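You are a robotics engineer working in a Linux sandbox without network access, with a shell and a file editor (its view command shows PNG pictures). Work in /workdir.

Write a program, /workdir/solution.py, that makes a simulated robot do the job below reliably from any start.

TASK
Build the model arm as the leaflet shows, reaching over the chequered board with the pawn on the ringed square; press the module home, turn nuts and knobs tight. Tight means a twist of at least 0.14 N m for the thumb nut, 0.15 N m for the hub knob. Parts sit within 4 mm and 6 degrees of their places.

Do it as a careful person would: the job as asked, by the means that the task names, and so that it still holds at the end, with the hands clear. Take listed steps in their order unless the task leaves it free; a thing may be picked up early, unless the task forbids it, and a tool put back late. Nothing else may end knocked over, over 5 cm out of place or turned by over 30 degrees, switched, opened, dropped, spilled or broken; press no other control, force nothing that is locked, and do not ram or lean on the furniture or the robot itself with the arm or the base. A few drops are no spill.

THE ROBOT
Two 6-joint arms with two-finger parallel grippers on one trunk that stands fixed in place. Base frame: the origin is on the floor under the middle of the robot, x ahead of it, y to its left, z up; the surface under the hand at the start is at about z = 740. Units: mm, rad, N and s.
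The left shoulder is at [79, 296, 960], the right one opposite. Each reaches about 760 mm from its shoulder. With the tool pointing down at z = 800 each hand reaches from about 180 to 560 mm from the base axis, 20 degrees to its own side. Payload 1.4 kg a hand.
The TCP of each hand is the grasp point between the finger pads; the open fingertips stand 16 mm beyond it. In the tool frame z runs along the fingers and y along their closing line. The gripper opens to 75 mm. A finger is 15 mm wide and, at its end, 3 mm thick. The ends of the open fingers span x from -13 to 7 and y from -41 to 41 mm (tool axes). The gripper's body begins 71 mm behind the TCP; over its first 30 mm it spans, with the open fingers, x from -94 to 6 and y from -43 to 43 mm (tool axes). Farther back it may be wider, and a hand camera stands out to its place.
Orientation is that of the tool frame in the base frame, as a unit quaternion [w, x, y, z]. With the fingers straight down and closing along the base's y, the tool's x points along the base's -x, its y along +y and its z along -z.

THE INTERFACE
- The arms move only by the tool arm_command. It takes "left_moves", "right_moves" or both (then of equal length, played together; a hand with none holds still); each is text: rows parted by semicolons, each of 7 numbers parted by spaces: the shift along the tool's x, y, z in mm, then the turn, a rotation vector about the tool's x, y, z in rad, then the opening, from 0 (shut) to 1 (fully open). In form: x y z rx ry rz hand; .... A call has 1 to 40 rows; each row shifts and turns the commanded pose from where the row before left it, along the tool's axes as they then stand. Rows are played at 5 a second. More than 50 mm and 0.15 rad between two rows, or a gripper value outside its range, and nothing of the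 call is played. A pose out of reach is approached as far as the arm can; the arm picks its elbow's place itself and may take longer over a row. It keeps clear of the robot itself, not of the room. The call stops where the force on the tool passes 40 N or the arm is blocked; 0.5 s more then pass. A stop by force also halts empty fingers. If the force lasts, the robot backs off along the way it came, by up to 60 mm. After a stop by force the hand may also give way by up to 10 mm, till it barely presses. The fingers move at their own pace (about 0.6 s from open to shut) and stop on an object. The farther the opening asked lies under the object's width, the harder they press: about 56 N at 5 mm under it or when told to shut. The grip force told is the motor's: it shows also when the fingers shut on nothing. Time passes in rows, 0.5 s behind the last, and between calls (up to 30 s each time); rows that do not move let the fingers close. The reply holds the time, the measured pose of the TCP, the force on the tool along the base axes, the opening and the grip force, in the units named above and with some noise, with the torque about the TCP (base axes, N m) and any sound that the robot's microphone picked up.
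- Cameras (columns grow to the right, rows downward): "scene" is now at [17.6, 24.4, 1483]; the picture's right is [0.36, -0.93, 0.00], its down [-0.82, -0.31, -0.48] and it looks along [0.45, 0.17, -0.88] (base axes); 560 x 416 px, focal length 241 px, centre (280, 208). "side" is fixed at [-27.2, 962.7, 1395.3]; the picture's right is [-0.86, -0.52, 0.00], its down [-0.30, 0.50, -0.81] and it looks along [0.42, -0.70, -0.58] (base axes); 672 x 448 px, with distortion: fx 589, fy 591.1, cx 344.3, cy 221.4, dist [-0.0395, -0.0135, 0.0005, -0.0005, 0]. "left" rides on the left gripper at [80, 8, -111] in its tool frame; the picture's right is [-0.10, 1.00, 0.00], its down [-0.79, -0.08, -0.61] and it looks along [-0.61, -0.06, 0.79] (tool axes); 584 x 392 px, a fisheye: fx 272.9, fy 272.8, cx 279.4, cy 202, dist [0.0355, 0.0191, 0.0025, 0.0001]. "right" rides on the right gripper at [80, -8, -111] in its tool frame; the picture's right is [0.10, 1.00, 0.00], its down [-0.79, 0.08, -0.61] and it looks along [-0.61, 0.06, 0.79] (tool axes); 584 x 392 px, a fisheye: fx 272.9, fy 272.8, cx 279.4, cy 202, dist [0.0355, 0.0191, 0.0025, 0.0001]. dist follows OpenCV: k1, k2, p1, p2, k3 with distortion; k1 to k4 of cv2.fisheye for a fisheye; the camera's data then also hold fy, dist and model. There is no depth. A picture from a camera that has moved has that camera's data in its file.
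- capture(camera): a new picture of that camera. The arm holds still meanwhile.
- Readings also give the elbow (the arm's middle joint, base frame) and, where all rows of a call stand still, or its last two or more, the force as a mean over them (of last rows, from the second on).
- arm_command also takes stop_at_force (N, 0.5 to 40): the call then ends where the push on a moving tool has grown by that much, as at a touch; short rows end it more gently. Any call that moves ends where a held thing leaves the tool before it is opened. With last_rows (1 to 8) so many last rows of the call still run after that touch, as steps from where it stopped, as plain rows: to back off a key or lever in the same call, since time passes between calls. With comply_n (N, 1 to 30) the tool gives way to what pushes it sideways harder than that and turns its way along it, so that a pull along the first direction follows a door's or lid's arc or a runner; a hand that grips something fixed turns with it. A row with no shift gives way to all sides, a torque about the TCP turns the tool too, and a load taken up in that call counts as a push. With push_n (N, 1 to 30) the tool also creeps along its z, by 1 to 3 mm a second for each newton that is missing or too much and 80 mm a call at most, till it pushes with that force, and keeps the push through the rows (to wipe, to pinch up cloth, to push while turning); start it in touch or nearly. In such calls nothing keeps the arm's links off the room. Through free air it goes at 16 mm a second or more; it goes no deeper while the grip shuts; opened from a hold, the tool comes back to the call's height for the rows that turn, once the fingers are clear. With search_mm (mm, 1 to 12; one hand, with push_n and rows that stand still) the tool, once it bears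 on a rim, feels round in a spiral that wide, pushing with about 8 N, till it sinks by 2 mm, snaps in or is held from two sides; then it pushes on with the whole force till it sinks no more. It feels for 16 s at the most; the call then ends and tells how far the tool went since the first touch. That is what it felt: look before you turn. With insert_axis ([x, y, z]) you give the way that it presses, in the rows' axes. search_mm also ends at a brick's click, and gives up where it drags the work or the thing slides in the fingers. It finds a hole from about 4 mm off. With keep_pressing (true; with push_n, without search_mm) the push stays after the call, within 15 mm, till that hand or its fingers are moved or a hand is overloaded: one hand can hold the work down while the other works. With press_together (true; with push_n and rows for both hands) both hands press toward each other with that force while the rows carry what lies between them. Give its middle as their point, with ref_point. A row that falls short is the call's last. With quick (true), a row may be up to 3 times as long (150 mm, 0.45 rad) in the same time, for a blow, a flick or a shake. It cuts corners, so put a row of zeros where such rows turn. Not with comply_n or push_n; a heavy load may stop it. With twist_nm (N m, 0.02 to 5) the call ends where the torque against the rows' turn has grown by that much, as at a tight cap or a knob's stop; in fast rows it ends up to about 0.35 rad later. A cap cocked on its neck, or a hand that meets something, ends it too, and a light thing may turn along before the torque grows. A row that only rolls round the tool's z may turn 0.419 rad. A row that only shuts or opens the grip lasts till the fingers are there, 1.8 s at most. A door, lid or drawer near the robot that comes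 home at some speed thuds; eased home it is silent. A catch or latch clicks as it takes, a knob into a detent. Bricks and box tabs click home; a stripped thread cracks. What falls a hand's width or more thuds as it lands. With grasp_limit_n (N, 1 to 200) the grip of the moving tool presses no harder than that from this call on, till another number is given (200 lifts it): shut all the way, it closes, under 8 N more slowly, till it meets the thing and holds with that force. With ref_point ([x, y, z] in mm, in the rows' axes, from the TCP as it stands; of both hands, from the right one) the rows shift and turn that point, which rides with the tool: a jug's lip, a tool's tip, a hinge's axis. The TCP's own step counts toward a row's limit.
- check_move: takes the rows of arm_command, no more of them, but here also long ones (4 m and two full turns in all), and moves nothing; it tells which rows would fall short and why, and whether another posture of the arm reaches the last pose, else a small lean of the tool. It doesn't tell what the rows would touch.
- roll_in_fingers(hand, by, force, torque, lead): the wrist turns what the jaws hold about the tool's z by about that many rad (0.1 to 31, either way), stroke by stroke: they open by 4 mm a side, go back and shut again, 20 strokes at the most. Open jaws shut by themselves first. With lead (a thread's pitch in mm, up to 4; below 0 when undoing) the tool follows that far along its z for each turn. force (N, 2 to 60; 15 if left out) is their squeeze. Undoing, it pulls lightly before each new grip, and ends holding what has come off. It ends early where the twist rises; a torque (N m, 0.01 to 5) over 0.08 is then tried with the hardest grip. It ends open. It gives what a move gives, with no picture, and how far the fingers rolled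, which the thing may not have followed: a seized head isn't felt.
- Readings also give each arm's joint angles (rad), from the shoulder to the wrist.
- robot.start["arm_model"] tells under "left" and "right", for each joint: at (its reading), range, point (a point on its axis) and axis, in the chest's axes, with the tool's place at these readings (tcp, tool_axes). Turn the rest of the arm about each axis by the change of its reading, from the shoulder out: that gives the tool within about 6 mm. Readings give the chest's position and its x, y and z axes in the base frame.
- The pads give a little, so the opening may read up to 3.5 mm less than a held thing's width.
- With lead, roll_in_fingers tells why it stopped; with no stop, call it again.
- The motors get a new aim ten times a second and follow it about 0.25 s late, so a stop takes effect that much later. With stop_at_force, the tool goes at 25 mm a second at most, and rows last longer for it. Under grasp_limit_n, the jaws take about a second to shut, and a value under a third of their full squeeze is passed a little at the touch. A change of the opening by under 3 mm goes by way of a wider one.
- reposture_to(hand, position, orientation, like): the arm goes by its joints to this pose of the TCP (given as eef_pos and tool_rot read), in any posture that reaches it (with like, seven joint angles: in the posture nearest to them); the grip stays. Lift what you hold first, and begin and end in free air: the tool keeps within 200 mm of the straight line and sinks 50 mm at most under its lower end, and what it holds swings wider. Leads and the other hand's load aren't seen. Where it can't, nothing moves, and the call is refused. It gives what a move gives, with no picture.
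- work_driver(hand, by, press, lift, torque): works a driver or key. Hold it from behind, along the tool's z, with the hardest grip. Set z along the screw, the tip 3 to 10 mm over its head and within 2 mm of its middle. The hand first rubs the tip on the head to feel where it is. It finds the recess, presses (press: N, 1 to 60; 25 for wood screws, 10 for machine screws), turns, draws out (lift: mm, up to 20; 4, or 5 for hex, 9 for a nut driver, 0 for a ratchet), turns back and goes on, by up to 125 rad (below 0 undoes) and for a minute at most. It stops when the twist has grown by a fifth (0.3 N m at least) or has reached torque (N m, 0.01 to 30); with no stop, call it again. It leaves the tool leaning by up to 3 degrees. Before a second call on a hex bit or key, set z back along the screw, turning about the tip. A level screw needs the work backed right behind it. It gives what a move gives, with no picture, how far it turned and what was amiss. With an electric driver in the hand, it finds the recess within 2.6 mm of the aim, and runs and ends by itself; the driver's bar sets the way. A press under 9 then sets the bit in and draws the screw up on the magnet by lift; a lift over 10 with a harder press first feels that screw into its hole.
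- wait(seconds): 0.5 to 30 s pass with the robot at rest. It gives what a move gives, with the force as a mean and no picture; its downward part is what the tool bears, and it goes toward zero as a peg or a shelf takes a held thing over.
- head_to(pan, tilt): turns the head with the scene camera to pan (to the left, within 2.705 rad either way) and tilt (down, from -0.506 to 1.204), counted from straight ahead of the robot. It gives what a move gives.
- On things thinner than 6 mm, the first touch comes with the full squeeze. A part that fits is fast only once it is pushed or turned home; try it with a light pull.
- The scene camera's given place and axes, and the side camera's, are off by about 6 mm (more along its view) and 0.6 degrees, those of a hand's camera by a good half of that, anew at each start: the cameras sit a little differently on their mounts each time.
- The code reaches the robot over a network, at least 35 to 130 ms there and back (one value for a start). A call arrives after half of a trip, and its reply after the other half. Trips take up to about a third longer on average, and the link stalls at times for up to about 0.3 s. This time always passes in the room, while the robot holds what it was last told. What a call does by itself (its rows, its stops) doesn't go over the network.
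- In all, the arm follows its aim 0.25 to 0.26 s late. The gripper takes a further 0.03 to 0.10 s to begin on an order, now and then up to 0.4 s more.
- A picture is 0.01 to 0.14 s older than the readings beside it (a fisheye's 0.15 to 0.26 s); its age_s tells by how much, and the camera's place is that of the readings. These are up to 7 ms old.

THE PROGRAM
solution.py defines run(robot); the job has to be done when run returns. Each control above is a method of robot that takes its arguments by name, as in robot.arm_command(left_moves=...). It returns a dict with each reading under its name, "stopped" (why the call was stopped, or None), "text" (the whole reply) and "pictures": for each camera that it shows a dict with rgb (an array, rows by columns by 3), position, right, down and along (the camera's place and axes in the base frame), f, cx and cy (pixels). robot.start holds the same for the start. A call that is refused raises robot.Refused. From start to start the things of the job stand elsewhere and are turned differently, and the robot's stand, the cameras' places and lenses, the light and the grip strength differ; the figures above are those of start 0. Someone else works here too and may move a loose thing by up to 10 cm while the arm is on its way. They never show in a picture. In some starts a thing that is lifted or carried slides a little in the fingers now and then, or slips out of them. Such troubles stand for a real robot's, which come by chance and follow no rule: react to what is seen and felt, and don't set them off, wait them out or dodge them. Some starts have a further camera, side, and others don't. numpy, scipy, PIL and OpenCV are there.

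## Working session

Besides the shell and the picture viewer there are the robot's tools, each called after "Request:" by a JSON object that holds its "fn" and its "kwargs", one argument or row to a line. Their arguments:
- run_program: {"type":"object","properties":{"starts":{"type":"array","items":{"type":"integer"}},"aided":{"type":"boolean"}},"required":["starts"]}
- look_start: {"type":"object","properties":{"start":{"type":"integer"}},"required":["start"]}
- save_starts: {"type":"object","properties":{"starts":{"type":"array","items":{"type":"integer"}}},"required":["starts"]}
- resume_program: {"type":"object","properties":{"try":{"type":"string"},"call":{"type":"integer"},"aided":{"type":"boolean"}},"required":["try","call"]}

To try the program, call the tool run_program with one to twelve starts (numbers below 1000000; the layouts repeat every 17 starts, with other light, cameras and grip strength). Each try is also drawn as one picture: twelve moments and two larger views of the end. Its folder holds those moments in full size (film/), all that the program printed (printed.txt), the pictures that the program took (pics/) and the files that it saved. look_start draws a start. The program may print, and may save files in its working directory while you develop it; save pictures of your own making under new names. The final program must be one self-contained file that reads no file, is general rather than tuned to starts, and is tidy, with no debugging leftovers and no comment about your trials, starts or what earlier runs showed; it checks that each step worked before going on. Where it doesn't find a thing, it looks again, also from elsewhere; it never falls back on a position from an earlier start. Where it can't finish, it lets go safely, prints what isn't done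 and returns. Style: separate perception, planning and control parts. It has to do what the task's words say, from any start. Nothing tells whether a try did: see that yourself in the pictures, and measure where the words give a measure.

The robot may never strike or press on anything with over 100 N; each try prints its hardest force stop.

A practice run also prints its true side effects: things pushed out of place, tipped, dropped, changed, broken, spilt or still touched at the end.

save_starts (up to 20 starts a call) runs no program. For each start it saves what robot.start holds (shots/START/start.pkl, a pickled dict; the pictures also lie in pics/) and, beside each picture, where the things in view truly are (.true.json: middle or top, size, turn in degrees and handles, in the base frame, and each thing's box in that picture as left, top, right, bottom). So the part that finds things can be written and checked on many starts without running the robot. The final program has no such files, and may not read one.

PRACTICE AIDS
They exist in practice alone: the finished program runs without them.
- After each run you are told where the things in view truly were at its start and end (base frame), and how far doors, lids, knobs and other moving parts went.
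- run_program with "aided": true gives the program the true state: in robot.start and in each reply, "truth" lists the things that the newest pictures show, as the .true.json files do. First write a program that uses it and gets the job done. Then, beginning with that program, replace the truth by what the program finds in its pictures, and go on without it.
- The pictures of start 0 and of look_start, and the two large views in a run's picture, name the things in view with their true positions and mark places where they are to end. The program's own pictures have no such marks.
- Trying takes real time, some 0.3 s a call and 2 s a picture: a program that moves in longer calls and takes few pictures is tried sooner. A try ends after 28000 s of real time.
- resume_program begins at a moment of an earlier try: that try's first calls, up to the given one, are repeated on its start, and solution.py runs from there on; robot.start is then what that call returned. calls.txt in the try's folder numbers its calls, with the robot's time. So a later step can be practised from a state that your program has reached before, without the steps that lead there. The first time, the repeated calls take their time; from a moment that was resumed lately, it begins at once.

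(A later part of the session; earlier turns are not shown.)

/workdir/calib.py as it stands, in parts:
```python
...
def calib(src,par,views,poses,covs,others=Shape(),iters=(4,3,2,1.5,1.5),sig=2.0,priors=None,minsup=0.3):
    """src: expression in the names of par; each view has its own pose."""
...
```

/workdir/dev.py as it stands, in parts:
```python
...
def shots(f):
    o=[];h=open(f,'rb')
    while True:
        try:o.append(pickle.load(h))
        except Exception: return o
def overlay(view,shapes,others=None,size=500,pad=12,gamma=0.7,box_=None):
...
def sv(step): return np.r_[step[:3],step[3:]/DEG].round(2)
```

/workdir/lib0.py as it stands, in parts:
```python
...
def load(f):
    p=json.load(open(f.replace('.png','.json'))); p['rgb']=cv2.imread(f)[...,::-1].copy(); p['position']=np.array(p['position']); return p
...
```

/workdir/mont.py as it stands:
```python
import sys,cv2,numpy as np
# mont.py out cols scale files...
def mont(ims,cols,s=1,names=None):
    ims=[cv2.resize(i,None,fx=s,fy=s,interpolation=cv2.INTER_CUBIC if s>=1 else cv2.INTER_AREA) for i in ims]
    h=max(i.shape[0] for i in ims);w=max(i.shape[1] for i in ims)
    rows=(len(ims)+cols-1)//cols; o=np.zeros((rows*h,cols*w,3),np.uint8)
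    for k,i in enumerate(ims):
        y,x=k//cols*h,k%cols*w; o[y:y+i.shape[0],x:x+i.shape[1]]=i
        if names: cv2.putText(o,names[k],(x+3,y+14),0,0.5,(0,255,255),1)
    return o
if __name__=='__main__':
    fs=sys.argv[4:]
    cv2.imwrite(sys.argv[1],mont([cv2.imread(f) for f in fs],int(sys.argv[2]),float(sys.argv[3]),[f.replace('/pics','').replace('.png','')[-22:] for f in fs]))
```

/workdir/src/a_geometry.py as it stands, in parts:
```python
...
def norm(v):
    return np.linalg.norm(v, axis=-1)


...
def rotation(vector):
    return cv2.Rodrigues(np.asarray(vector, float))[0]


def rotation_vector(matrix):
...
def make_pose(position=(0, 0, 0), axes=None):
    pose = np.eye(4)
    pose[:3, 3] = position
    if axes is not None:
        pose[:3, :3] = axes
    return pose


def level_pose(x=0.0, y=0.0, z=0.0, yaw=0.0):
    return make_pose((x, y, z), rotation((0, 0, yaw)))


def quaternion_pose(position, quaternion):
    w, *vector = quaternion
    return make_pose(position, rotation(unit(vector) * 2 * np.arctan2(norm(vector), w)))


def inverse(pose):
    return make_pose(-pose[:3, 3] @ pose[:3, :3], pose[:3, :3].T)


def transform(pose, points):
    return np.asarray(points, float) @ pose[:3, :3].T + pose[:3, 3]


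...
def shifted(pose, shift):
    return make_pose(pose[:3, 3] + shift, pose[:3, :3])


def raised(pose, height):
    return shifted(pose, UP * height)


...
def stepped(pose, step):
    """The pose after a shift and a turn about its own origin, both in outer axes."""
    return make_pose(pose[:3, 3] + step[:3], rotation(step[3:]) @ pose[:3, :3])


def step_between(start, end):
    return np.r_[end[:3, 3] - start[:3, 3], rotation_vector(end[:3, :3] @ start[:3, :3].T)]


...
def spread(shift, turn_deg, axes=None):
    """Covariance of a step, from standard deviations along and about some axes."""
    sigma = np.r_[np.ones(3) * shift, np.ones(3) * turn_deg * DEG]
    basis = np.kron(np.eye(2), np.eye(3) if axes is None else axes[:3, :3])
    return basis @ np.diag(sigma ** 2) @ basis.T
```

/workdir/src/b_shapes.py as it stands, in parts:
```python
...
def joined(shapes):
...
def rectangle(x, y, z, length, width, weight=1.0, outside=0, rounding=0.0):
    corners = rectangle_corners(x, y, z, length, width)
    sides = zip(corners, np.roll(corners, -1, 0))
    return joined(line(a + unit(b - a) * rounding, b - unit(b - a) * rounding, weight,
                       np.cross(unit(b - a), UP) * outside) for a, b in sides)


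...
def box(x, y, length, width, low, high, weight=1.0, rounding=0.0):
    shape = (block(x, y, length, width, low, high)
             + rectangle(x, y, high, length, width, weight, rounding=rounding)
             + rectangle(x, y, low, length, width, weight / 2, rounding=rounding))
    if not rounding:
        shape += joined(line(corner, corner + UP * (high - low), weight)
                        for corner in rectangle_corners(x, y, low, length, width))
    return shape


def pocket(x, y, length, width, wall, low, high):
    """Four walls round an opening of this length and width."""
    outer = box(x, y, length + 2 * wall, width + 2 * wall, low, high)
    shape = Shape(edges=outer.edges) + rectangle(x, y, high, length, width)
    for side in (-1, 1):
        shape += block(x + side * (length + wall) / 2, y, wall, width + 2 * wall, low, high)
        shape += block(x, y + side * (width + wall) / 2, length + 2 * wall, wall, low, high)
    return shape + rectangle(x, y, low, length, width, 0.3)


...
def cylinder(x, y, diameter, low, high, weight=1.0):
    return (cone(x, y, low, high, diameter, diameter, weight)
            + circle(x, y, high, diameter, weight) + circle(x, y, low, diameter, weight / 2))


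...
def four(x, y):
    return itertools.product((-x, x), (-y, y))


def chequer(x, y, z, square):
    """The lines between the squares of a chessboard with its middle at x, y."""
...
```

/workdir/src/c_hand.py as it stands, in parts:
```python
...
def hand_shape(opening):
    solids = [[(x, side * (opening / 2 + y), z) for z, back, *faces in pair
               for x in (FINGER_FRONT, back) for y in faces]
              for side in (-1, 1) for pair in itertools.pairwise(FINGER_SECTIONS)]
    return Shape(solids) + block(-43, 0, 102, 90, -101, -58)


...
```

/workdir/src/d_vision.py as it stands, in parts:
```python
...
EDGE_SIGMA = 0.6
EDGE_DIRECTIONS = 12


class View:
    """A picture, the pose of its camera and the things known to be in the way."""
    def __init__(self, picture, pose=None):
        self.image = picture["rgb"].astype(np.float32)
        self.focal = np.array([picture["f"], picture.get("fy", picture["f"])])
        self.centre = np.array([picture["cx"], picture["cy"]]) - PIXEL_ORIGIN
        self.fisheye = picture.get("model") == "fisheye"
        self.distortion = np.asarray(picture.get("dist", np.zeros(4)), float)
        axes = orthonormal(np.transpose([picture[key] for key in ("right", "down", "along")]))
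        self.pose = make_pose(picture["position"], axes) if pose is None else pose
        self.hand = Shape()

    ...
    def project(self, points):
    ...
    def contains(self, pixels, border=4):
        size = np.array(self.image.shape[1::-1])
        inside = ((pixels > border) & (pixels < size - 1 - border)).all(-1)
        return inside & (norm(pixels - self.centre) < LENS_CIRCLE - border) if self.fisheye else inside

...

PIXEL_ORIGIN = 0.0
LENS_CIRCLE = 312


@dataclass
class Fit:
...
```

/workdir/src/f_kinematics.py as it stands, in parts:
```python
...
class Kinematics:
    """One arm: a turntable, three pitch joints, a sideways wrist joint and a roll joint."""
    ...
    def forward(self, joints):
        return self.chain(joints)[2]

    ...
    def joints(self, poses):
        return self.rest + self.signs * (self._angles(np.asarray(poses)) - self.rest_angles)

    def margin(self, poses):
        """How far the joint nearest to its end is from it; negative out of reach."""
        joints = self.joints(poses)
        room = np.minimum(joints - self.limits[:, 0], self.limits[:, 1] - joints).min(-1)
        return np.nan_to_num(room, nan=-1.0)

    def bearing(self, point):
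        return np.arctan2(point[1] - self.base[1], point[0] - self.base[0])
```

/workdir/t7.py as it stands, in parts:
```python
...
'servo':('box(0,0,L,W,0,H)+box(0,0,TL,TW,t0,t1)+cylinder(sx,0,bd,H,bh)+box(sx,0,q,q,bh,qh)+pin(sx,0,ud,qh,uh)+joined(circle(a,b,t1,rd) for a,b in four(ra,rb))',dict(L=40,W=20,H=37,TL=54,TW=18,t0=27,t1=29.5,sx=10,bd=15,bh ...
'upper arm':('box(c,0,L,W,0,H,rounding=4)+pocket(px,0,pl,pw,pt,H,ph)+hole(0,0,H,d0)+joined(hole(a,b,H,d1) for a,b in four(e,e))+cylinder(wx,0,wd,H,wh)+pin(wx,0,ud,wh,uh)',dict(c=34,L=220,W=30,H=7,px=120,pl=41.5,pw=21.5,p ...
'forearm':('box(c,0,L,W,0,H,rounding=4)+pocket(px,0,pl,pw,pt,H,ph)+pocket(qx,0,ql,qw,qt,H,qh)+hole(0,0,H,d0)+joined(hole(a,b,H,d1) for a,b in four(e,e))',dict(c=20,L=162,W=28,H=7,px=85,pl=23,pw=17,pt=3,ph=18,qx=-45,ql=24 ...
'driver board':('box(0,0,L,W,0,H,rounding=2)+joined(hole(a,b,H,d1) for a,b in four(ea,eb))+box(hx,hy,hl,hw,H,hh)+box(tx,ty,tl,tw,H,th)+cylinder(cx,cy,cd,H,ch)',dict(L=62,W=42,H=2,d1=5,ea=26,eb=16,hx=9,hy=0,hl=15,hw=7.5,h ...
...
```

View /workdir/v/a.png

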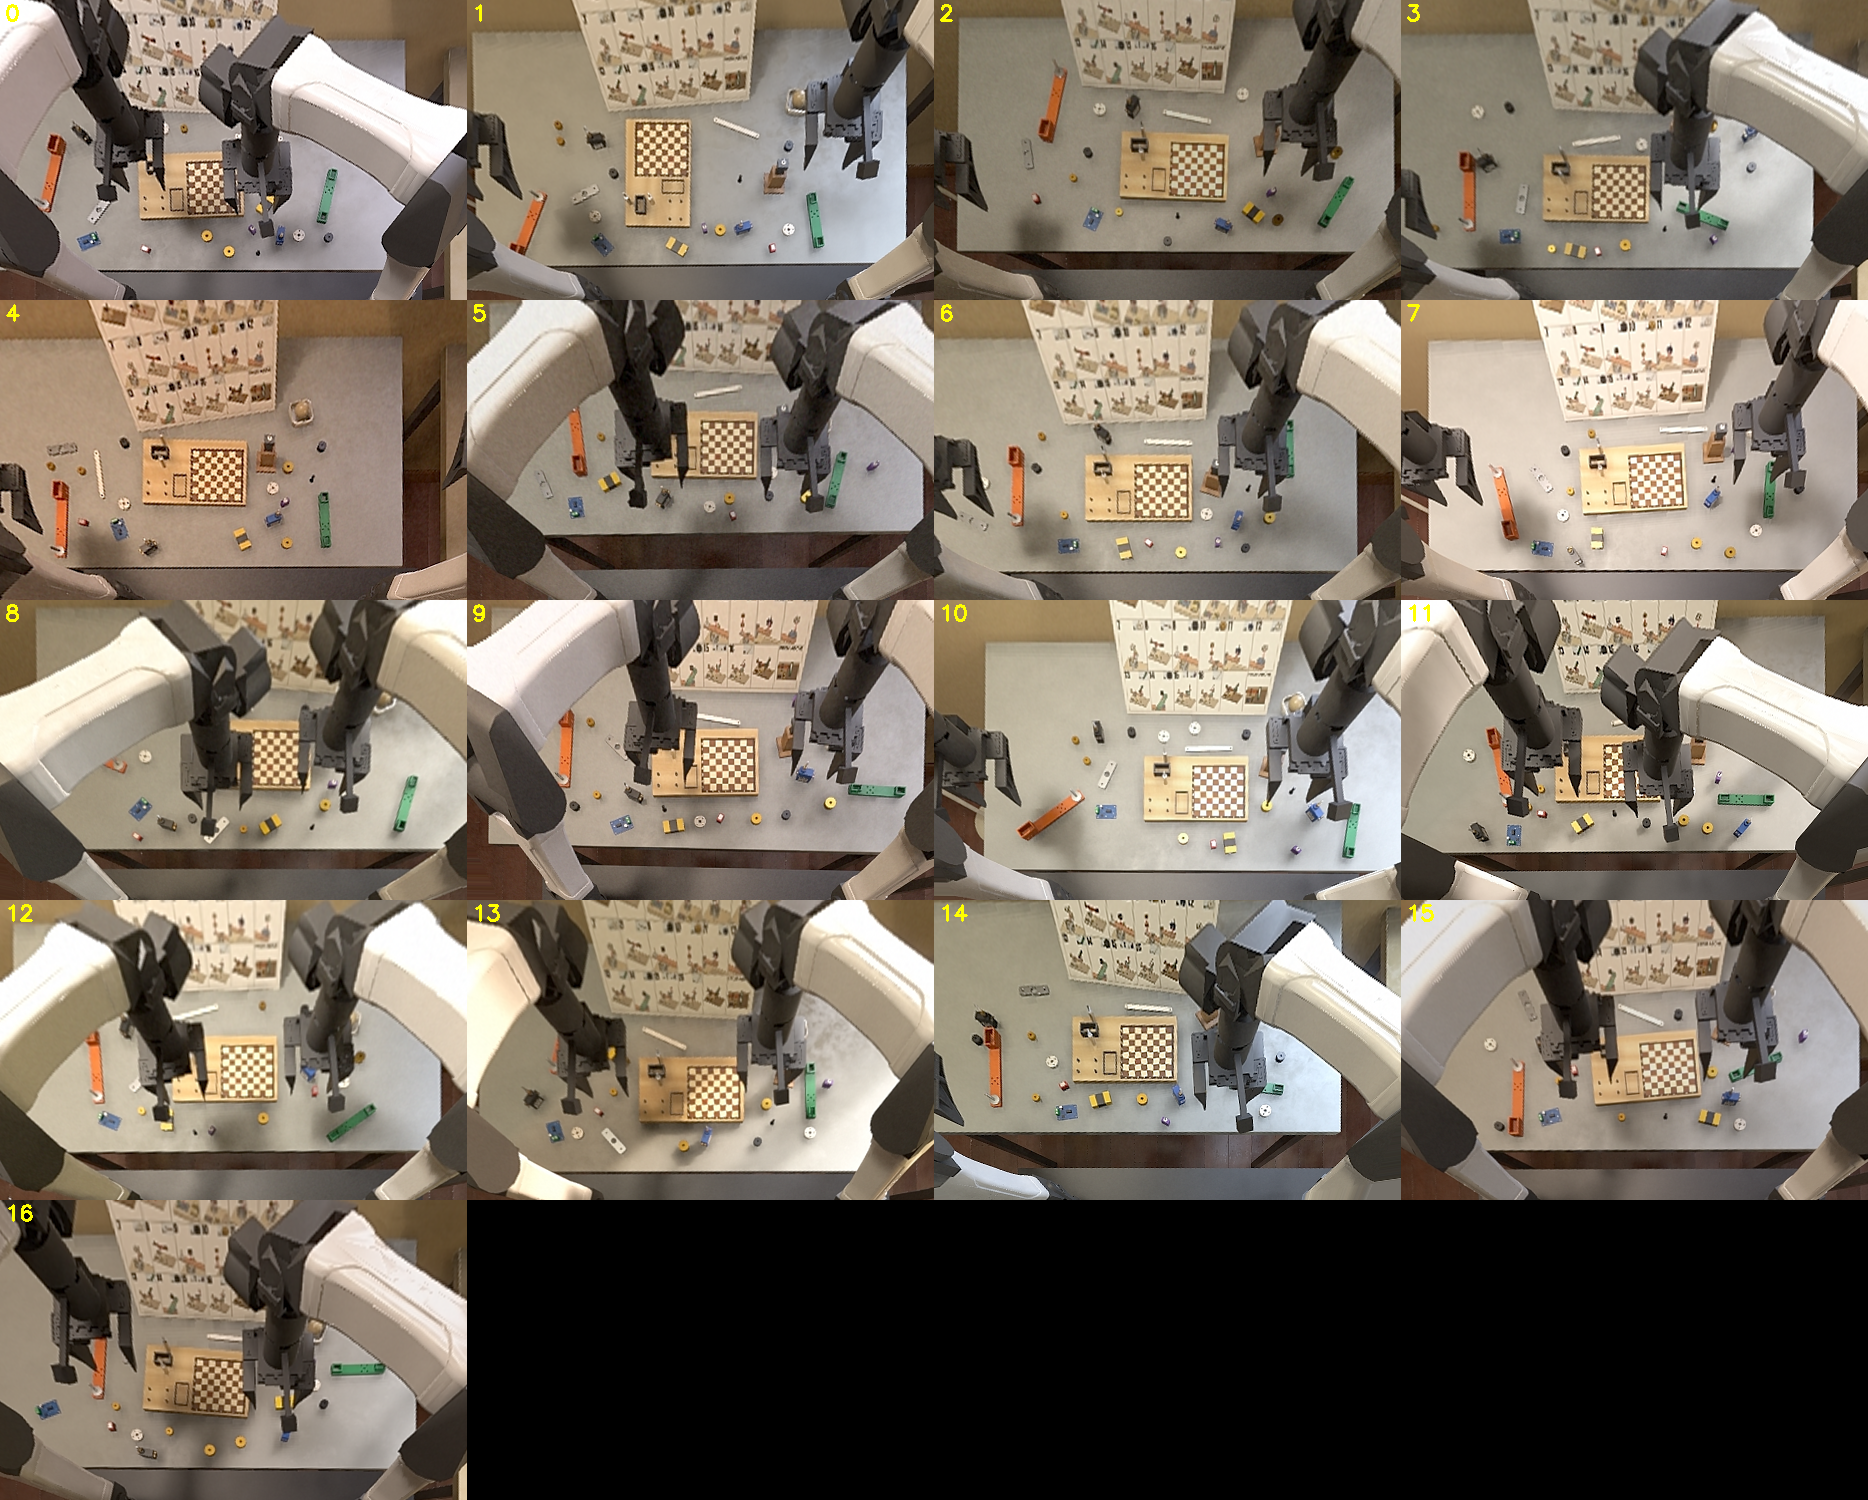

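```bash
cd /workdir && df -h . | tail -1; du -sh runs/005_start0; ls runs/005_start0 runs/005_start0/pics | head -24; head -c 1500 runs/005_start0/calls.txt; echo; cat runs/005_start0/pics/$(ls runs/005_start0/pics | grep -v true | grep json | tail -1); echo; sed -n 4,30p runs/005_start34/log.txt | cut -c1-200; cat runs/005_start0/printed.txt | head -30
```

```text
/dev/vda        252G  1.6G   80G   2% /
80M	runs/005_start0
runs/005_start0:
calls.txt
film
film.png
log.txt
pics
printed.txt
shots.pkl
solution.py
start.pkl

runs/005_start0/pics:
000_left.json
000_left.png
000_right.json
000_right.png
000_scene.json
000_scene.png
000_side.json
000_side.png
007_left.json
007_left.png
010_left.json
010_left.png
1 2.6 s arm_command
2 4.5 s arm_command
3 5.7 s arm_command
4 8.2 s arm_command
5 9.7 s arm_command
6 9.8 s capture
7 12.8 s arm_command
8 12.8 s capture
9 15.0 s arm_command
10 15.0 s capture
11 17.2 s arm_command
12 17.3 s capture
13 20.2 s arm_command
14 20.3 s capture
15 21.7 s arm_command
16 26.3 s arm_command
17 27.6 s arm_command
18 27.7 s capture
19 29.8 s arm_command
20 29.9 s capture
21 32.2 s arm_command
22 32.2 s capture
23 35.2 s arm_command
24 35.3 s capture
25 36.4 s arm_command
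26 40.1 s arm_command
27 41.6 s arm_command
28 41.7 s capture
29 44.3 s arm_command
30 44.3 s capture
31 46.9 s arm_command
32 46.9 s capture
33 49.9 s arm_command
34 49.9 s capture
35 51.2 s arm_command
36 55.8 s arm_command
37 57.3 s arm_command
38 57.4 s capture
39 60.0 s arm_command
40 60.0 s capture
41 62.6 s arm_command
42 62.6 s capture
43 65.6 s arm_command
44 65.6 s capture
45 66.9 s arm_command
46 71.5 s arm_command
47 72.8 s arm_command
48 72.8 s capture
49 75.2 s arm_command
50 75.3 s capture
51 77.6 s arm_command
52 77.7 s capture
53 80.6 s arm_command
54 80.7 s capture
55 81.7 s arm_command
56 83.0 s arm_command
57 83.8 s arm_command
58 83.8 s capture
59 89.4 s arm_command
60 89.5 s capture
61 91.2 s arm_command
62 91.3 s capture
63 93.8 s arm_command
64 93.9 s capture
65 96.8 s arm_command
66 96.9 s capture
67 98.2 s arm_command
68 102.5 s arm_command
69 103.8 s arm_command
70 103.9 s capture
71 106.5 s arm_command
72 106.5 s capture
73 109.1 s arm_command
74 109.3 s capt
{"position": [352.8, -21.9, 956.5], "right": [-0.434, -0.9009, 0.0027], "down": [-0.7088, 0.3434, 0.6162], "along": [-0.556, 0.2654, -0.7877], "f": 272.9, "cx": 279.4, "cy": 202.0, "fy": 272.8, "dist": [0.0355, 0.0191, 0.0025, 0.0001], "model": "fisheye", "age_s": 0.233}
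left t 8.3 cmd [450. 330. 880.] err [1.3 2.8 1.3] [ 0.1 -0.5  0. ] F [-2.3  0.3  0.2] q [-0.075  0.681  0.     1.302  1.152  1.573 -0.075] None []
left t 10.0 cmd [450. 330. 880.] err [1.3 2.7 1.3] [ 0.1 -0.5  0. ] F [-2.  -0.7 -0.1] q [-0.075  0.681  0.     1.3    1.152  1.573 -0.075] None []
left t 11.7 cmd [450. 330. 880.] err [1.4 2.7 1.4] [ 0.1 -0.5  0. ] F [-1.9  0.  -1.1] q [-0.075  0.682  0.     1.3    1.152  1.573 -0.075] None []
left t 12.5 cmd [451. 330. 880.] err [1.1 2.5 1.6] [ 0.1 -0.3  0. ] F [-2.1  0.  -0.8] q [-0.073  0.686  0.     1.293  1.155  1.573 -0.073] None []
left t 13.3 cmd [452. 330. 880.] err [1.2 2.5 0.8] [ 0.1 -0.3  0. ] F [-4.2  0.6 -1. ] q [-0.073  0.691  0.     1.286  1.157  1.573 -0.073] None []
left t 14.2 cmd [453. 330. 880.] err [0.3 2.5 1.6] [ 0.1 -0.3  0. ] F [-1.1  0.2 -0.1] q [-0.073  0.691  0.     1.285  1.159  1.573 -0.073] None []
left t 15.0 cmd [454. 330. 880.] err [0.8 1.9 1.5] [ 0.1 -0.2  0. ] F [-1.9  0.1  0.2] q [-0.072  0.7    0.     1.272  1.166  1.573 -0.072] None []
left t 15.8 cmd [455. 330. 880.] err [0.2 1.8 1.7] [ 0.1 -0.3  0. ] F [-3.1 -0.4 -0.9] q [-0.072  0.7    0.     1.269  1.166  1.573 -0.072] None []
left t 16.7 cmd [456. 330. 880.] err [1.4 2.  1.9] [ 0.1 -0.5  0.1] F [ 2.1 -0.5  0.4] q [-0.072  0.707  0.     1.257  1.169  1.573 -0.07 ] None []
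left t 17.5 cmd [455. 330. 880.] err [1.5 2.  1. ] [ 0.1 -0.2  0.1] F [-0.7 -0.6  0.5] q [-0.072  0.707  0.     1.26   1.171  1.573 -0.07 ] None []
left t 18.3 cmd [454. 330. 880.] err [ 0.7  0.8 -0.2] [0.1 0.1 0. ] F [ 0.4  0.8 -0.3] q [-0.07   0.707  0.     1.267  1.169  1.573 -0.07 ] None []
left t 19.2 cmd [453. 330. 880.] err [-0.1  0.9 -1.9] [0.1 0.5 0. ] F [ 1.3 -0.3 -0.2] q [-0.07   0.707  0.     1.274  1.169  1.573 -0.07 ] None []
left t 20.0 cmd [452. 330. 880.] err [-0.4  0.6 -2.2] [0.1 0.6 0. ] F [ 1.3  1.1 -0.1] q [-0.07   0.703  0.     1.281  1.168  1.573 -0.07 ] None []
left t 20.9 cmd [451. 330. 880.] err [-0.3  0.9 -2.6] [0.  0.7 0.1] F [ 2.5  0.2 -0.2] q [-0.07   0.702  0.     1.286  1.166  1.573 -0.07 ] None []
left t 21.7 cmd [450. 330. 880.] err [-0.9  0.5 -2.6] [0.  0.7 0.1] F [3.7 1.  0.2] q [-0.07   0.695  0.     1.299  1.161  1.573 -0.07 ] None []
left t 22.6 cmd [449. 330. 880.] err [-0.1  0.6 -2.7] [0.  0.8 0.1] F [2.1 1.3 0.4] q [-0.07   0.695  0.     1.299  1.161  1.573 -0.07 ] None []
left t 23.4 cmd [448. 330. 880.] err [-0.8  1.5 -2.4] [0.  0.7 0.2] F [2.8 0.1 2.2] q [-0.073  0.688  0.     1.311  1.155  1.573 -0.07 ] None []
left t 26.2 cmd [448. 330. 880.] err [-0.7  0.5 -2.2] [0.  0.7 0.1] F [2.  0.  0.2] q [-0.07   0.686  0.     1.311  1.157  1.573 -0.07 ] None []
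left t 27.1 cmd [448. 331. 880.] err [-1.   0.2 -2.2] [0.  0.7 0.1] F [2.2 0.8 0.4] q [-0.072  0.686  0.     1.311  1.155  1.573 -0.07 ] None []
left t 27.9 cmd [448. 332. 880.] err [-1.6  0.3 -2.5] [0.  0.9 0.2] F [-3.2 -0.1 -0.2] q [-0.075  0.688  0.     1.311  1.159  1.573 -0.072] None []
left t 28.7 cmd [448. 333. 880.] err [-1.1 -0.7 -2.5] [0.  0.7 0.1] F [ 0.2 -0.4  0.4] q [-0.073  0.686  0.     1.312  1.157  1.573 -0.072] None []
left t 29.6 cmd [448. 334. 880.] err [-1.2 -1.  -2.4] [0.  0.8 0.1] F [-0.9 -0.4 -1.2] q [-0.077  0.686  0.     1.311  1.157  1.573 -0.075] None []
left t 30.4 cmd [448. 335. 880.] err [-1.3 -2.1 -2.3] [0.  0.7 0.1] F [-0.3 -0.2 -0.8] q [-0.075  0.686  0.     1.311  1.157  1.573 -0.073] None []
left t 31.2 cmd [448. 336. 880.] err [-1.7 -1.4 -2.3] [0.  0.8 0.1] F [-2.5 -0.6 -0.8] q [-0.08   0.686  0.     1.311  1.157  1.573 -0.079] None []
left t 32.1 cmd [448. 335. 880.] err [-1.1 -1.1 -2.2] [0.  0.7 0. ] F [2.  0.3 0.3] q [-0.079  0.686  0.     1.312  1.155  1.573 -0.079] None []
left t 32.9 cmd [448. 334. 880.] err [-1.2 -0.4 -2.3] [0.  0.7 0. ] F [ 0.7 -0.9  1. ] q [-0.077  0.686  0.     1.311  1.155  1.573 -0.077] None []
left t 33.8 cmd [448. 333. 880.] err [-1.2  0.6 -2.2] [0.  0.7 0. ] F [2.  0.3 0.5] q [-0.077  0.686  0.     1.312  1.155  1.573 -0.079] None []
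0 1797979465.5340455
1797980066.262202
```

```bash
cd /workdir && cat > t9.py <<'EOF'
from calib import *
st=pickle.load(open('runs/005_start0/start.pkl','rb')); S=shots('runs/005_start0/shots.pkl'); VV=pickle.load(open('v/views0.pkl','rb'))
ALL=[]
for i,p in enumerate(S):
    v=View(p,VV[i][1]); v.hand=hand_shape(75).at(VV[i][2]); ALL.append(v)
T0=level_pose(446,176,740,-88*DEG)
src='box(0,0,309.4,189.4,0,17.5,0.5)+chequer(67,-11,18.1,18)+pocket(px,py,pl,pw,pt,18,ph)+joined(cylinder(sx,py+k*33,sd,18,sh)+pin(sx,py+k*33,ud,sh,uh) for k in(-1,1))+pocket(tx,ty,tl,tw,tt,18,th)+joined(cylinder(dx+a,dy+b,dd,18,dh)+pin(dx+a,dy+b,de,dh,dt) for a,b in four(ea,eb))'
par=dict(px=-100.4,py=47.3,pl=41.6,pw=21.6,pt=3.1,ph=37.8,sx=-90.3,sd=11.6,sh=53.5,ud=5,uh=74,tx=-42,ty=-45,tl=33.5,tw=59.5,tt=2.5,th=25,dx=-110.3,dy=-53,dd=7.5,dh=24,de=3.5,dt=31,ea=26,eb=16)
cs=[transform(T0,c) for c in [(-110,-53,25),(-42,-45,25),(-95,47,45)]]
V=[v for v in ALL if any(norm(v.eye-c)<240 and v.contains(v.project(c),25) for c in cs)]
print(len(V))
sh,P,par,sup=calib(src,par,V,[T0]*len(V),[spread([1,1,.5],[.2,.2,.3])]*len(V),iters=(4,3,3,2,2,1.5,1.5))
ims=[]
for c in cs:
    o=[i for i in np.argsort([norm(v.eye-c) for v in V]) if V[i].contains(V[i].project(c),40)][:2]
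    for i in o:
        u=V[i].project(c); ims.append(overlay(V[i],[sh.at(P[i])],size=560,box_=(*u,273*48/norm(V[i].eye-c))))
cv2.imwrite('v/a.png',mont(ims,3))
EOF
python3 t9.py
```

```text
16
px=-100.20(0.04) py=47.13(0.04) pl=43.28(0.05) pw=23.35(0.04) pt=2.65(0.02) ph=37.93(0.05) sx=-90.12(0.04) sd=11.77(0.03) sh=53.01(0.07) ud=4.93(0.05) uh=72.85(0.18) tx=-42.14(0.04) ty=-45.04(0.03) tl=33.21(0.06) tw=59.31(0.06) tt=2.79(0.03) th=24.33(0.05) dx=-110.22(0.04) dy=-53.08(0.05) dd=7.71(0.04) dh=22.17(0.07) de=4.01(0.10) dt=28.82(0.15) ea=26.06(0.03) eb=16.03(0.03) | support [0.66 0.81 0.84]
```

View /workdir/v/a.png

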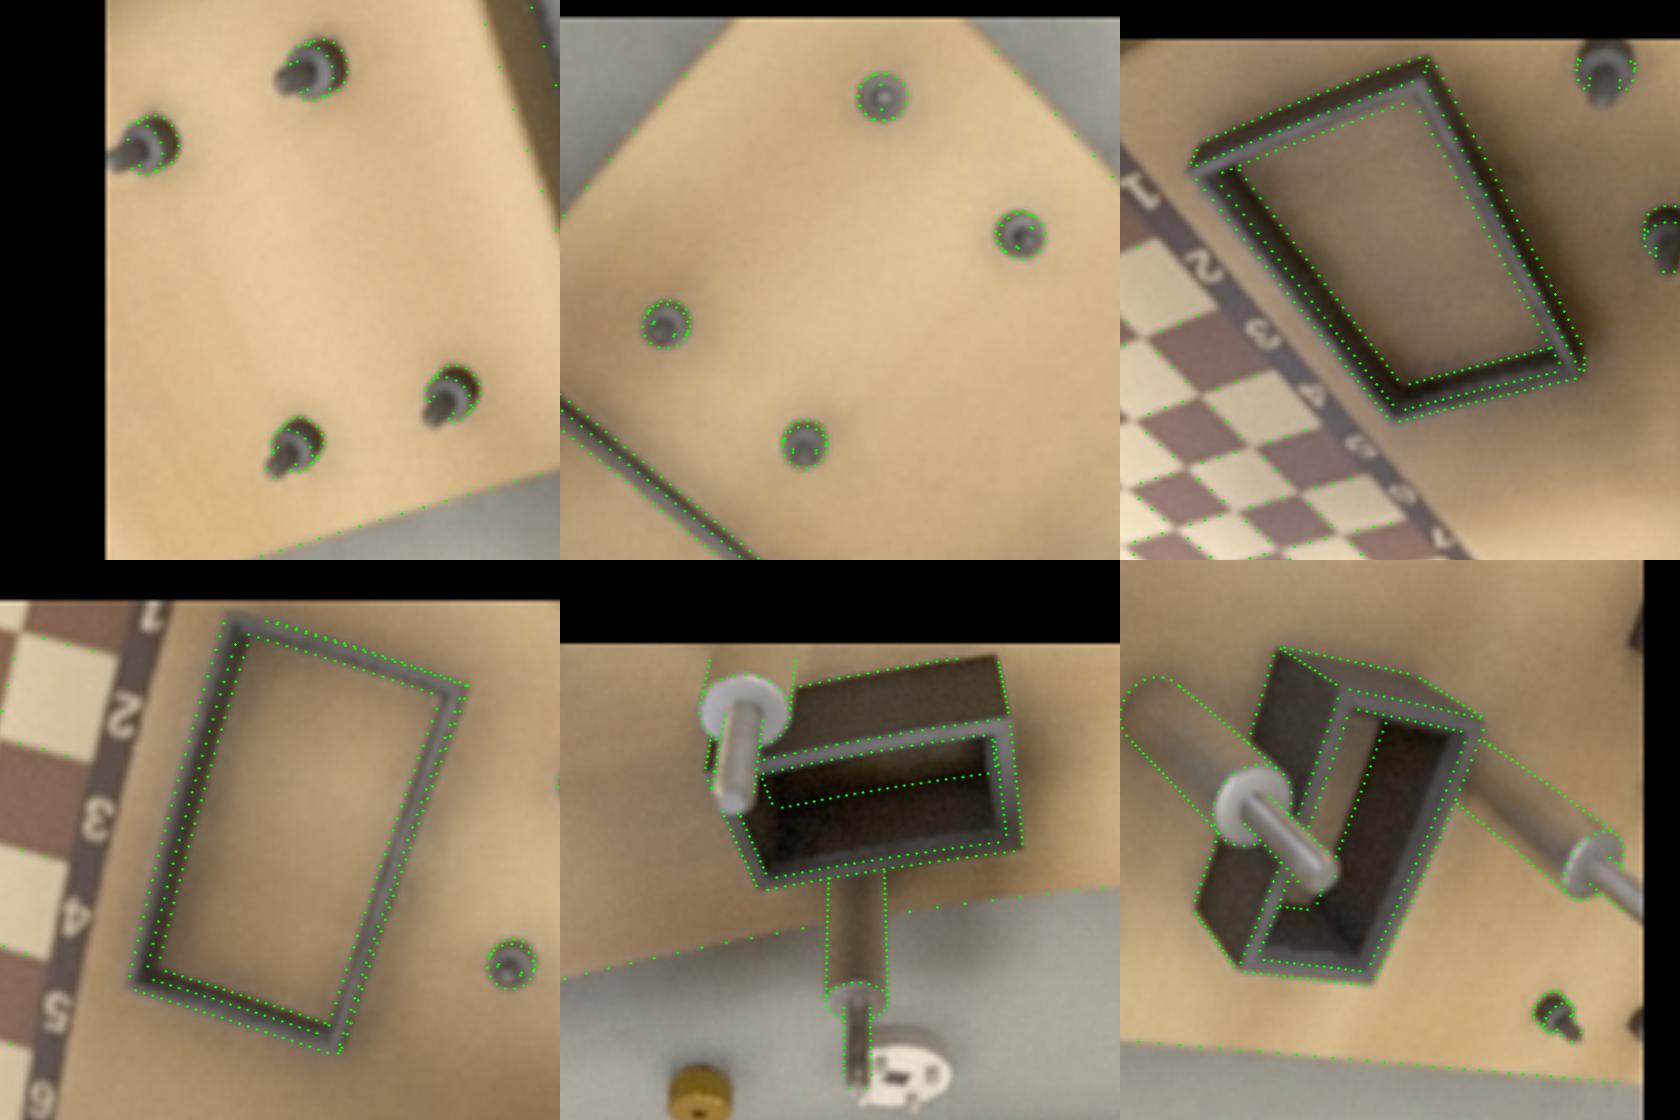

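```bash
cd /workdir && python3 - <<'EOF'
import re
s=open('src/b_shapes.py').read()
s=s.replace("    return shape + rectangle(x, y, low, length, width, 0.3)\n","    return shape\n")
open('src/b_shapes.py','w').write(s)
s=open('src/d_vision.py').read()
s=s.replace(" - PIXEL_ORIGIN","").replace("PIXEL_ORIGIN = 0.0\nLENS_CIRCLE = 312\n\n\n","").replace("EDGE_DIRECTIONS = 12\n","EDGE_DIRECTIONS = 12\nLENS_CIRCLE = 312\n")
open('src/d_vision.py','w').write(s)
EOF
sed -i 's/dh=24,de=3.5,dt=31/dh=22,de=3.8,dt=33/; s/pl=41.6,pw=21.6,pt=3.1/pl=43.3,pw=23.3,pt=2.6/' t9.py; python3 t9.py; cp v/a.png v/b.png
sed -i 's/pl=41.5,pw=21.5,pt=3,ph=25/pl=43.3,pw=23.3,pt=2.6,ph=26/; s/pl=23,pw=17,pt=3,ph=18,qx=-45,ql=24.5,qw=13.5,qt=2.5,qh=18/pl=24,pw=18.6,pt=2.2,ph=17.5,qx=-45,ql=26,qw=15,qt=2,qh=16.5/' t7.py; python3 t7.py "upper arm" forearm servo "servo horn" module "battery pack"
cat > t10.py <<'EOF'
from dev import *
st=pickle.load(open('runs/005_start17/start.pkl','rb')); S=shots('runs/005_start17/shots.pkl')
K={s:Kinematics(st['arm_model'][s],make_pose(st['chest position'])) for s in SIDES}
for p in S[::4]:
    s=p['side'];r=p['read'];q=np.array(r[s+'_joint angles'])[MOVING_JOINTS]; q=np.rint(q/DEG*10)/10*DEG
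    T=quaternion_pose(r[s+'_eef_pos'],r[s+'_tool_rot']); C=View(p).pose; M=inverse(quaternion_pose(st[s+'_eef_pos'],st[s+'_tool_rot']))@View(st['pictures'][s]).pose
    print(s,q[[0,5]],sv(step_between(T,K[s].forward(q))),sv(step_between(M,inverse(T)@C)))
EOF
python3 t10.py
```

```text
16
px=-100.20(0.04) py=47.14(0.04) pl=43.31(0.05) pw=23.39(0.04) pt=2.64(0.02) ph=37.86(0.05) sx=-90.11(0.04) sd=11.78(0.03) sh=52.95(0.07) ud=4.93(0.05) uh=72.80(0.18) tx=-42.18(0.04) ty=-45.04(0.04) tl=33.22(0.07) tw=59.41(0.07) tt=2.75(0.03) th=24.41(0.05) dx=-110.23(0.04) dy=-53.07(0.05) dd=7.73(0.04) dh=22.13(0.08) de=3.98(0.08) dt=28.84(0.15) ea=26.06(0.03) eb=16.03(0.03) | support [0.67 0.81 0.85]
upper arm 6: c=34.13(0.91) L=219.94(1.79) W=31.02(0.07) H=7.20(0.14) px=119.25(0.15) pl=42.75(0.11) pw=22.88(0.07) pt=2.71(0.04) ph=26.93(0.14) d0=5.27(0.09) d1=4.42(0.05) e=8.45(0.03) wx=-57.81(0.10) wd=29.18(0.10) wh=11.33(0.22) ud=7.90(0.09) uh=45.53(0.29) | support [0.69 0.8  0.89]
forearm 4: c=20.00(2.00) L=162.00(2.00) W=28.84(0.09) H=7.05(0.26) px=84.66(0.17) pl=23.44(0.12) pw=17.49(0.10) pt=2.62(0.05) ph=17.22(0.26) qx=-44.73(0.12) ql=25.82(0.12) qw=14.86(0.08) qt=1.97(0.05) qh=16.05(0.26) d0=5.58(0.10) d1=4.70(0.05) e=8.46(0.03) | support [0.8  0.85 0.86]
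servo 12: L=39.74(0.06) W=19.97(0.04) H=34.47(0.14) TL=53.88(0.08) TW=17.81(0.10) t0=25.08(0.27) t1=26.02(0.15) sx=9.87(0.03) bd=15.55(0.06) bh=42.20(0.15) q=7.83(0.05) qh=49.81(0.16) ud=5.01(0.06) uh=70.81(0.24) rd=3.13(0.05) ra=23.63(0.04) rb=4.77(0.04) | support [0.64 0.71 0.78]
servo horn 6: D=33.21(0.06) H=8.67(0.11) q=7.75(0.06) d=4.30(0.08) h=14.86(0.18) e=8.32(0.04) | support [0.85 0.87 0.91]
module 4: L=21.63(0.10) W=14.48(0.10) h=6.54(0.25) H=18.18(0.27) l=22.44(0.15) v=14.73(0.18) px=0.36(0.07) pl=14.02(0.12) pw=10.10(0.11) | support [0.64 0.68 0.75]
battery pack 1: W=31.76(0.16) L=57.52(0.20) H=18.03(0.27) b=11.70(0.08) | support [0.92 0.92 0.92]
left [0.32 1.42] [-0.02  0.23  0.02 -0.05  0.02 -0.03] [ 0.73  0.94 -0.3   0.12  0.02 -0.01]
left [ 0.21 -0.11] [ 0.16 -0.37  0.51 -0.06 -0.09  0.01] [ 0.18  0.32  0.1   0.14 -0.12 -0.07]
left [0.75 1.01] [ 0.2  -0.15 -0.27 -0.06 -0.03  0.1 ] [ 0.47  0.05  0.35  0.12 -0.06 -0.13]
left [ 0.37 -1.23] [-0.02 -0.4   0.18  0.02 -0.07 -0.09] [-1.05  0.85  0.05  0.08 -0.03  0.02]
left [ 0.06 -0.37] [ 0.39  0.    0.21  0.07 -0.02  0.13] [-0.49 -0.23 -0.32  0.02 -0.02 -0.13]
left [ 0.38 -1.35] [ 0.06 -0.37  0.09 -0.06 -0.06 -0.08] [-0.96  0.96  0.13  0.04 -0.18  0.03]
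left [0.32 0.85] [ 0.26 -0.28  0.26  0.03 -0.11  0.03] [ 0.77  0.19 -0.22  0.08 -0.1  -0.04]
right [ 0.83 -0.08] [-0.38 -0.    0.09 -0.05  0.13  0.06] [ 0.96  0.16  0.09 -0.04  0.06  0.04]
right [ 1.01 -1.08] [-0.19 -0.3  -0.44  0.01  0.09 -0.1 ] [ 1.38  1.55  0.47  0.03 -0.07  0.1 ]
right [0.65 0.16] [-0.36 -0.21 -0.11 -0.    0.03 -0.03] [ 0.81  0.36  0.    0.03 -0.06  0.01]
right [0.97 0.43] [ 0.28 -0.15  0.27  0.03 -0.01  0.03] [ 0.89  0.2   0.11  0.04 -0.03 -0.02]
right [0.87 0.52] [-0.15 -0.12  0.51  0.1   0.02 -0.04] [ 0.71  0.11 -0.17 -0.   -0.06  0.05]
right [1.03 1.34] [ 0.01 -0.1   0.44 -0.01 -0.08  0.05] [-0.07  0.4  -0.1   0.03 -0.06 -0.02]
```

View /workdir/v/a.png

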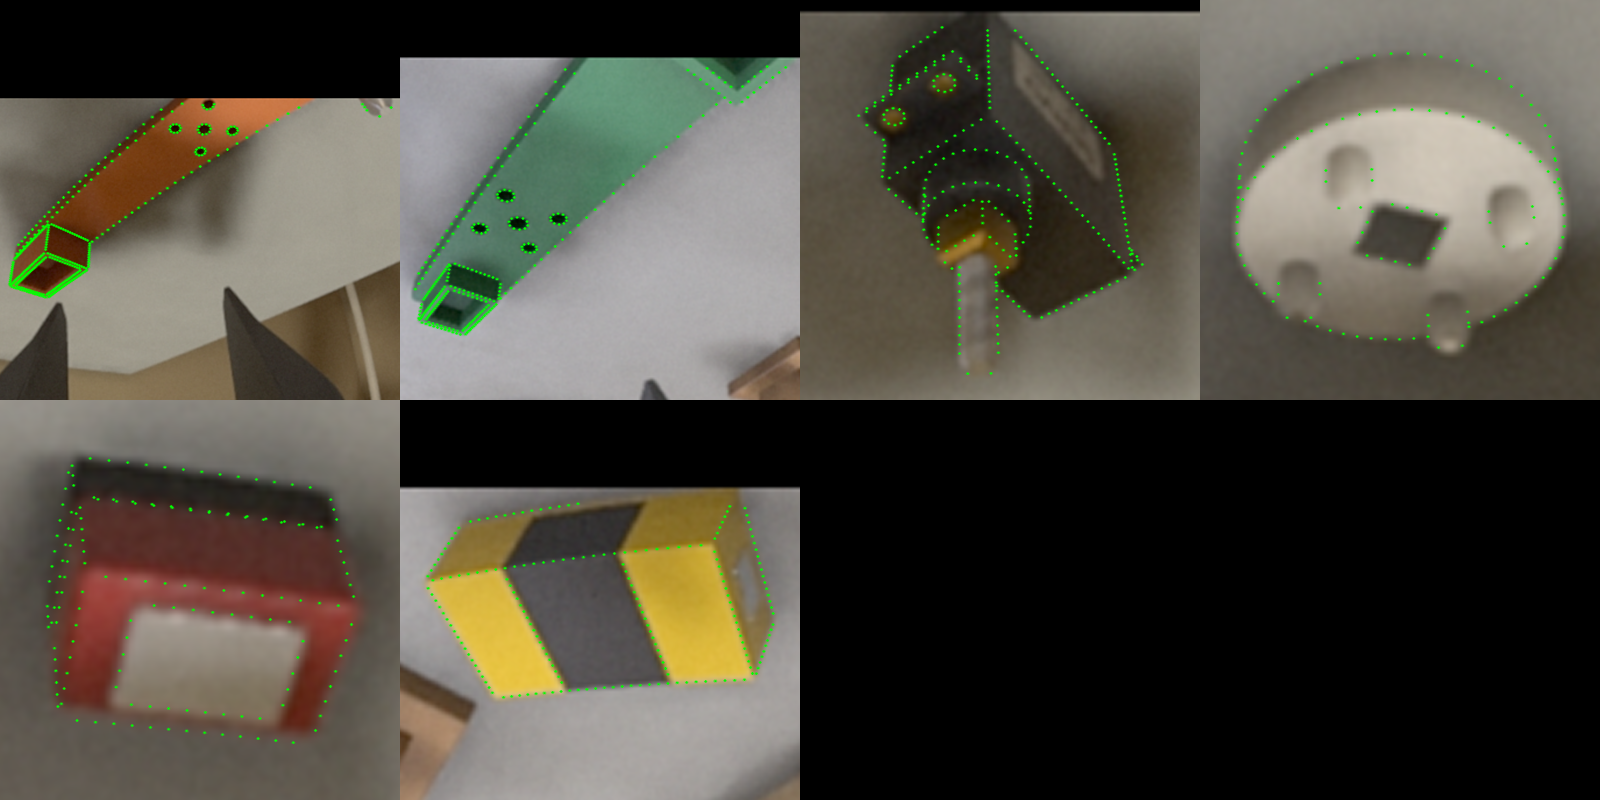

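```bash
cd /workdir && cat > rec.py <<'EOF'
"""Development only: records every call and reply."""
import pickle,time
class Rec:
    def __init__(s,robot):
        s._r=robot; s.start=robot.start; s.Refused=robot.Refused; s.tag=''; s._f=open('rec.pkl','wb'); s.n=0; s.last=robot.start
        pickle.dump(robot.start,open('start.pkl','wb'))
    def __getattr__(s,name):
        def call(**kw):
            r=getattr(s._r,name)(**kw); s.n+=1
            if 't' in r: s.last=r
            q=dict(r); q['pictures']={k:{a:b for a,b in p.items() if a!='rgb'} for k,p in r.get('pictures',{}).items()}
            pickle.dump(dict(n=s.n,name=name,kw=kw,tag=s.tag,reply=q),s._f); s._f.flush()
            return r
        return call
EOF
cat >> dev.py <<'EOF'
def record(d):
    return pickle.load(open(d+'/start.pkl','rb')),shots(d+'/rec.pkl')
def picture(d,c):
    (k,p),=c['reply']['pictures'].items(); return k,dict(p,rgb=cv2.imread('%s/pics/%03d_%s.png'%(d,c['n'],k))[...,::-1])
EOF
cat > solution.py <<'EOF'
import sys; sys.path.insert(0,'/workdir')
from dev import *
from rec import Rec
DOWN=np.diag([-1.,1,-1])
def tool(p,yaw=0,lean=0): return make_pose(p,rotation((0,0,yaw))@rotation((0,-lean,0))@DOWN)
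def run(robot):
    n=int(os.getcwd().split('start')[-1])%17
    R=Rec(robot); st=robot.start; rng=np.random.default_rng(n)
    K={s:Kinematics(st['arm_model'][s],make_pose(st['chest position'])) for s in SIDES}
    read=lambda s:quaternion_pose(R.last[s+'_eef_pos'],R.last[s+'_tool_rot'])
    C={s:read(s) for s in SIDES}; G={s:1. for s in SIDES}
    def play(paths,**kw):
        rows={}
        for s,P in paths.items():
            rows[s]=[]
            for T in P:
                D=inverse(C[s])@T; C[s]=T; rows[s].append(' '.join('%.5f'%v for v in np.r_[D[:3,3],rotation_vector(D),G[s]]))
        for i in range(0,len(P),40): R.arm_command(**{s+'_moves':';'.join(r[i:i+40]) for s,r in rows.items()},**kw)
    def jmove(goals,settle=2):
        q={s:(K[s].joints(C[s]),K[s].joints(T)) for s,T in goals.items()}
        m=int(max(max(np.abs(a-b).sum()/0.2,(np.abs(a-b)[[0,4,5]].sum()+abs((a-b)[1:4].sum()))/.13) for a,b in q.values()))+2
        m=max(m,int(max(norm(C[s][:3,3]-T[:3,3]) for s,T in goals.items())/30)+1)
        play({s:[K[s].forward(a+(b-a)*min(i/m,1)) for i in range(1,m+1+settle)] for s,(a,b) in q.items()})
    def lmove(s,T,step=10,settle=2,**kw):
        d=step_between(C[s],T); m=int(max(norm(d[:3])/step,norm(d[3:])/.1))+1
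        play({s:[stepped(C[s],d*min(i/m,1)) for i in range(1,m+1+settle)]},**kw)
    def polar(s,b,r,lean,z=930):
        b=b*DEG*(1 if s=='left' else -1); return tool(np.r_[K[s].base[:2]+r*np.array([np.cos(b),np.sin(b)]),z],b,lean*DEG)
    R.tag='scene'
    jmove({s:polar(s,35,290,-10) for s in SIDES})
    R.head_to(pan=0.1,tilt=0.95); R.capture(camera='scene')
    R.tag='survey'
    seq=[(35,290,-10),(30,410,0),(25,520,20),(-10,520,20),(-5,410,0),(-5,290,-10)]; inner=[(-45,290,-10),(-40,410,0),(-35,520,20)]
    for a in seq:
        jmove({s:polar(s,*a) for s in SIDES})
        for s in SIDES: R.capture(camera=s)
    for s in SIDES:
        for a in inner: jmove({s:polar(s,*a)}); R.capture(camera=s)
        jmove({s:polar(s,15,290,0,950)})
    b=[t for t in st['truth'] if 'baseb' in t['name']][0]; B=level_pose(*b['centre'][:2],740,b['yaw']*DEG)
    s='left' if n%2==0 else 'right'; k=K[s]
    if n in(0,1):
        R.tag='stairs'; jmove({s:polar(s,-15,420,0,900)}); q=k.joints(C[s])
        for j in (0,1,2,3,4,5):
            R.tag='stairs%d'%j
            for d in [20,2,2,2]+[-3]*10:
                q[j]+=d*1e-3; play({s:[k.forward(q)]*2})
        R.tag='still'
        for i in range(6): play({s:[k.forward(q)]*2})
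        R.tag='wait'
        for i in range(6): R.wait(seconds=0.5)
    if n in(2,3,4,5,6,7):
        W=np.array([4,9,8,8,2.5,4])*1e-3*[0,0,0,0.6,1,1,0.8,0.8][n]
        T=polar(s,-15,420,0,915); jmove({s:T}); q=k.joints(T); pl=np.zeros(6)
        for i in range(45):
            R.tag='fine'
            T=shifted(T,np.r_[rng.normal(0,1,2),-3 if i%9<8 else 24]); q2=k.joints(T); pl=(pl+(q2-q)/0.0007).clip(-1,1); q=q2
            R.tag=('fine',T)
            if n<6: play({s:[k.forward(q+W*pl)]*3})
            else: play({s:[k.forward(q+W/0.8*a) for a in (2,-1.8,1.6,-1.4,1.2,-1,.8,-.6,.3,0)]})
    if n in(8,9,10,11):
        G[s]=0; p=transform(B,(40,-38,18)); R.tag='go'
        T=tool(p,k.bearing(p),(20 if norm((p-k.base)[:2])>450 else 0)*DEG)
        jmove({s:raised(T,130)}); lmove(s,raised(T,25),20); R.capture(camera=s)
        R.tag='press'
        for z in (20,15,10,5,0,-5,-10,-15,-20,-25,-30,-25,-20,-10,0,10,25):
            lmove(s,raised(T,z),5,settle=3); R.capture(camera=s)
        for f in (3,8):
            R.tag='stop%d'%f; lmove(s,raised(T,-25),4,settle=0,stop_at_force=f); R.wait(seconds=.6); R.capture(camera=s)
            C[s]=read(s); lmove(s,raised(T,25))
        R.tag='push'; lmove(s,raised(T,10)); play({s:[C[s]]*15},push_n=10); R.wait(seconds=.6); R.capture(camera=s); C[s]=read(s); lmove(s,raised(T,30))
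        R.tag='drag'; lmove(s,raised(T,-20),5); R.capture(camera=s)
        for y in (5,10,15,20,30): lmove(s,shifted(T,(0,y,-20)),5); R.capture(camera=s)
        lmove(s,raised(T,100)); R.capture(camera=s)
        R.tag='side'; T=shifted(T,transform(B,(-42,-45,18))-p); lmove(s,raised(T,100)); lmove(s,raised(T,-6),8); R.capture(camera=s)
        for y in (10,20,25,30,35,40): lmove(s,shifted(T,B[:3,0]*y-UP*6),5); R.capture(camera=s)
        lmove(s,raised(T,-6)); lmove(s,raised(T,100)); R.capture(camera=s)
EOF
cat > t11.py <<'EOF'
from solution import *
st=pickle.load(open('runs/005_start0/start.pkl','rb'))
K={s:Kinematics(st['arm_model'][s],make_pose(st['chest position'])) for s in SIDES}
for r,l,z in((290,-10,930),(410,0,930),(520,20,930),(420,0,915),(560,20,890)): T=tool((60+r,300,z),0,l*DEG); print(K['left'].margin(T),K['left'].joints(T),sv(step_between(T,K['left'].forward(K['left'].joints(T)))))
class F:
    start=st; Refused=Exception
    def arm_command(s,**kw):
        for k,v in kw.items():
            if 'moves' in k:
                a=np.array([r.split() for r in v.split(';')],float); assert norm(a[:,:3]).max()<50 and norm(a[:,3:6]).max()<.15,(a)
        return st
    def __getattr__(s,n): return lambda **k: st
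for n in (0,2,6,8,9):
    os.makedirs('/tmp/x_start%d'%n,exist_ok=True); os.chdir('/tmp/x_start%d'%n); run(F())
EOF
python3 t11.py
```

```text
0.19964405247725647 [-0.    0.41  1.57  1.34  1.57 -0.  ] [ 0.  0.  0. -0.  0.  0.]
0.12694269755389742 [-0.    0.76  0.97  1.41  1.57 -0.  ] [ 0.01  0.02  0.02 -0.    0.    0.  ]
0.33445186623593504 [-0.    0.94  0.65  1.2   1.57 -0.  ] [0.02 0.03 0.04 0.   0.   0.  ]
0.1479467464875115 [-0.    0.82  0.94  1.39  1.57 -0.  ] [ 0.01  0.02  0.03 -0.    0.    0.  ]
-1.0 [-0.     nan   nan   nan  1.57 -0.  ] [nan nan nan nan nan nan]
Traceback (most recent call last):
  File "/workdir/t11.py", line 14, in <module>
    os.makedirs('/tmp/x_start%d'%n,exist_ok=True); os.chdir('/tmp/x_start%d'%n); run(F())
                                                                                 ~~~^^^^^
  File "/workdir/solution.py", line 64, in run
    jmove({s:raised(T,130)}); lmove(s,raised(T,25),20); R.capture(camera=s)
    ~~~~~^^^^^^^^^^^^^^^^^^^
  File "/workdir/solution.py", line 21, in jmove
    m=int(max(max(np.abs(a-b).sum()/0.2,(np.abs(a-b)[[0,4,5]].sum()+abs((a-b)[1:4].sum()))/.13) for a,b in q.values()))+2
      ~~~^^^^^^^^^^^^^^^^^^^^^^^^^^^^^^^^^^^^^^^^^^^^^^^^^^^^^^^^^^^^^^^^^^^^^^^^^^^^^^^^^^^^^^^^^^^^^^^^^^^^^^^^^^^^^^
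ValueError: cannot convert float NaN to integer
```

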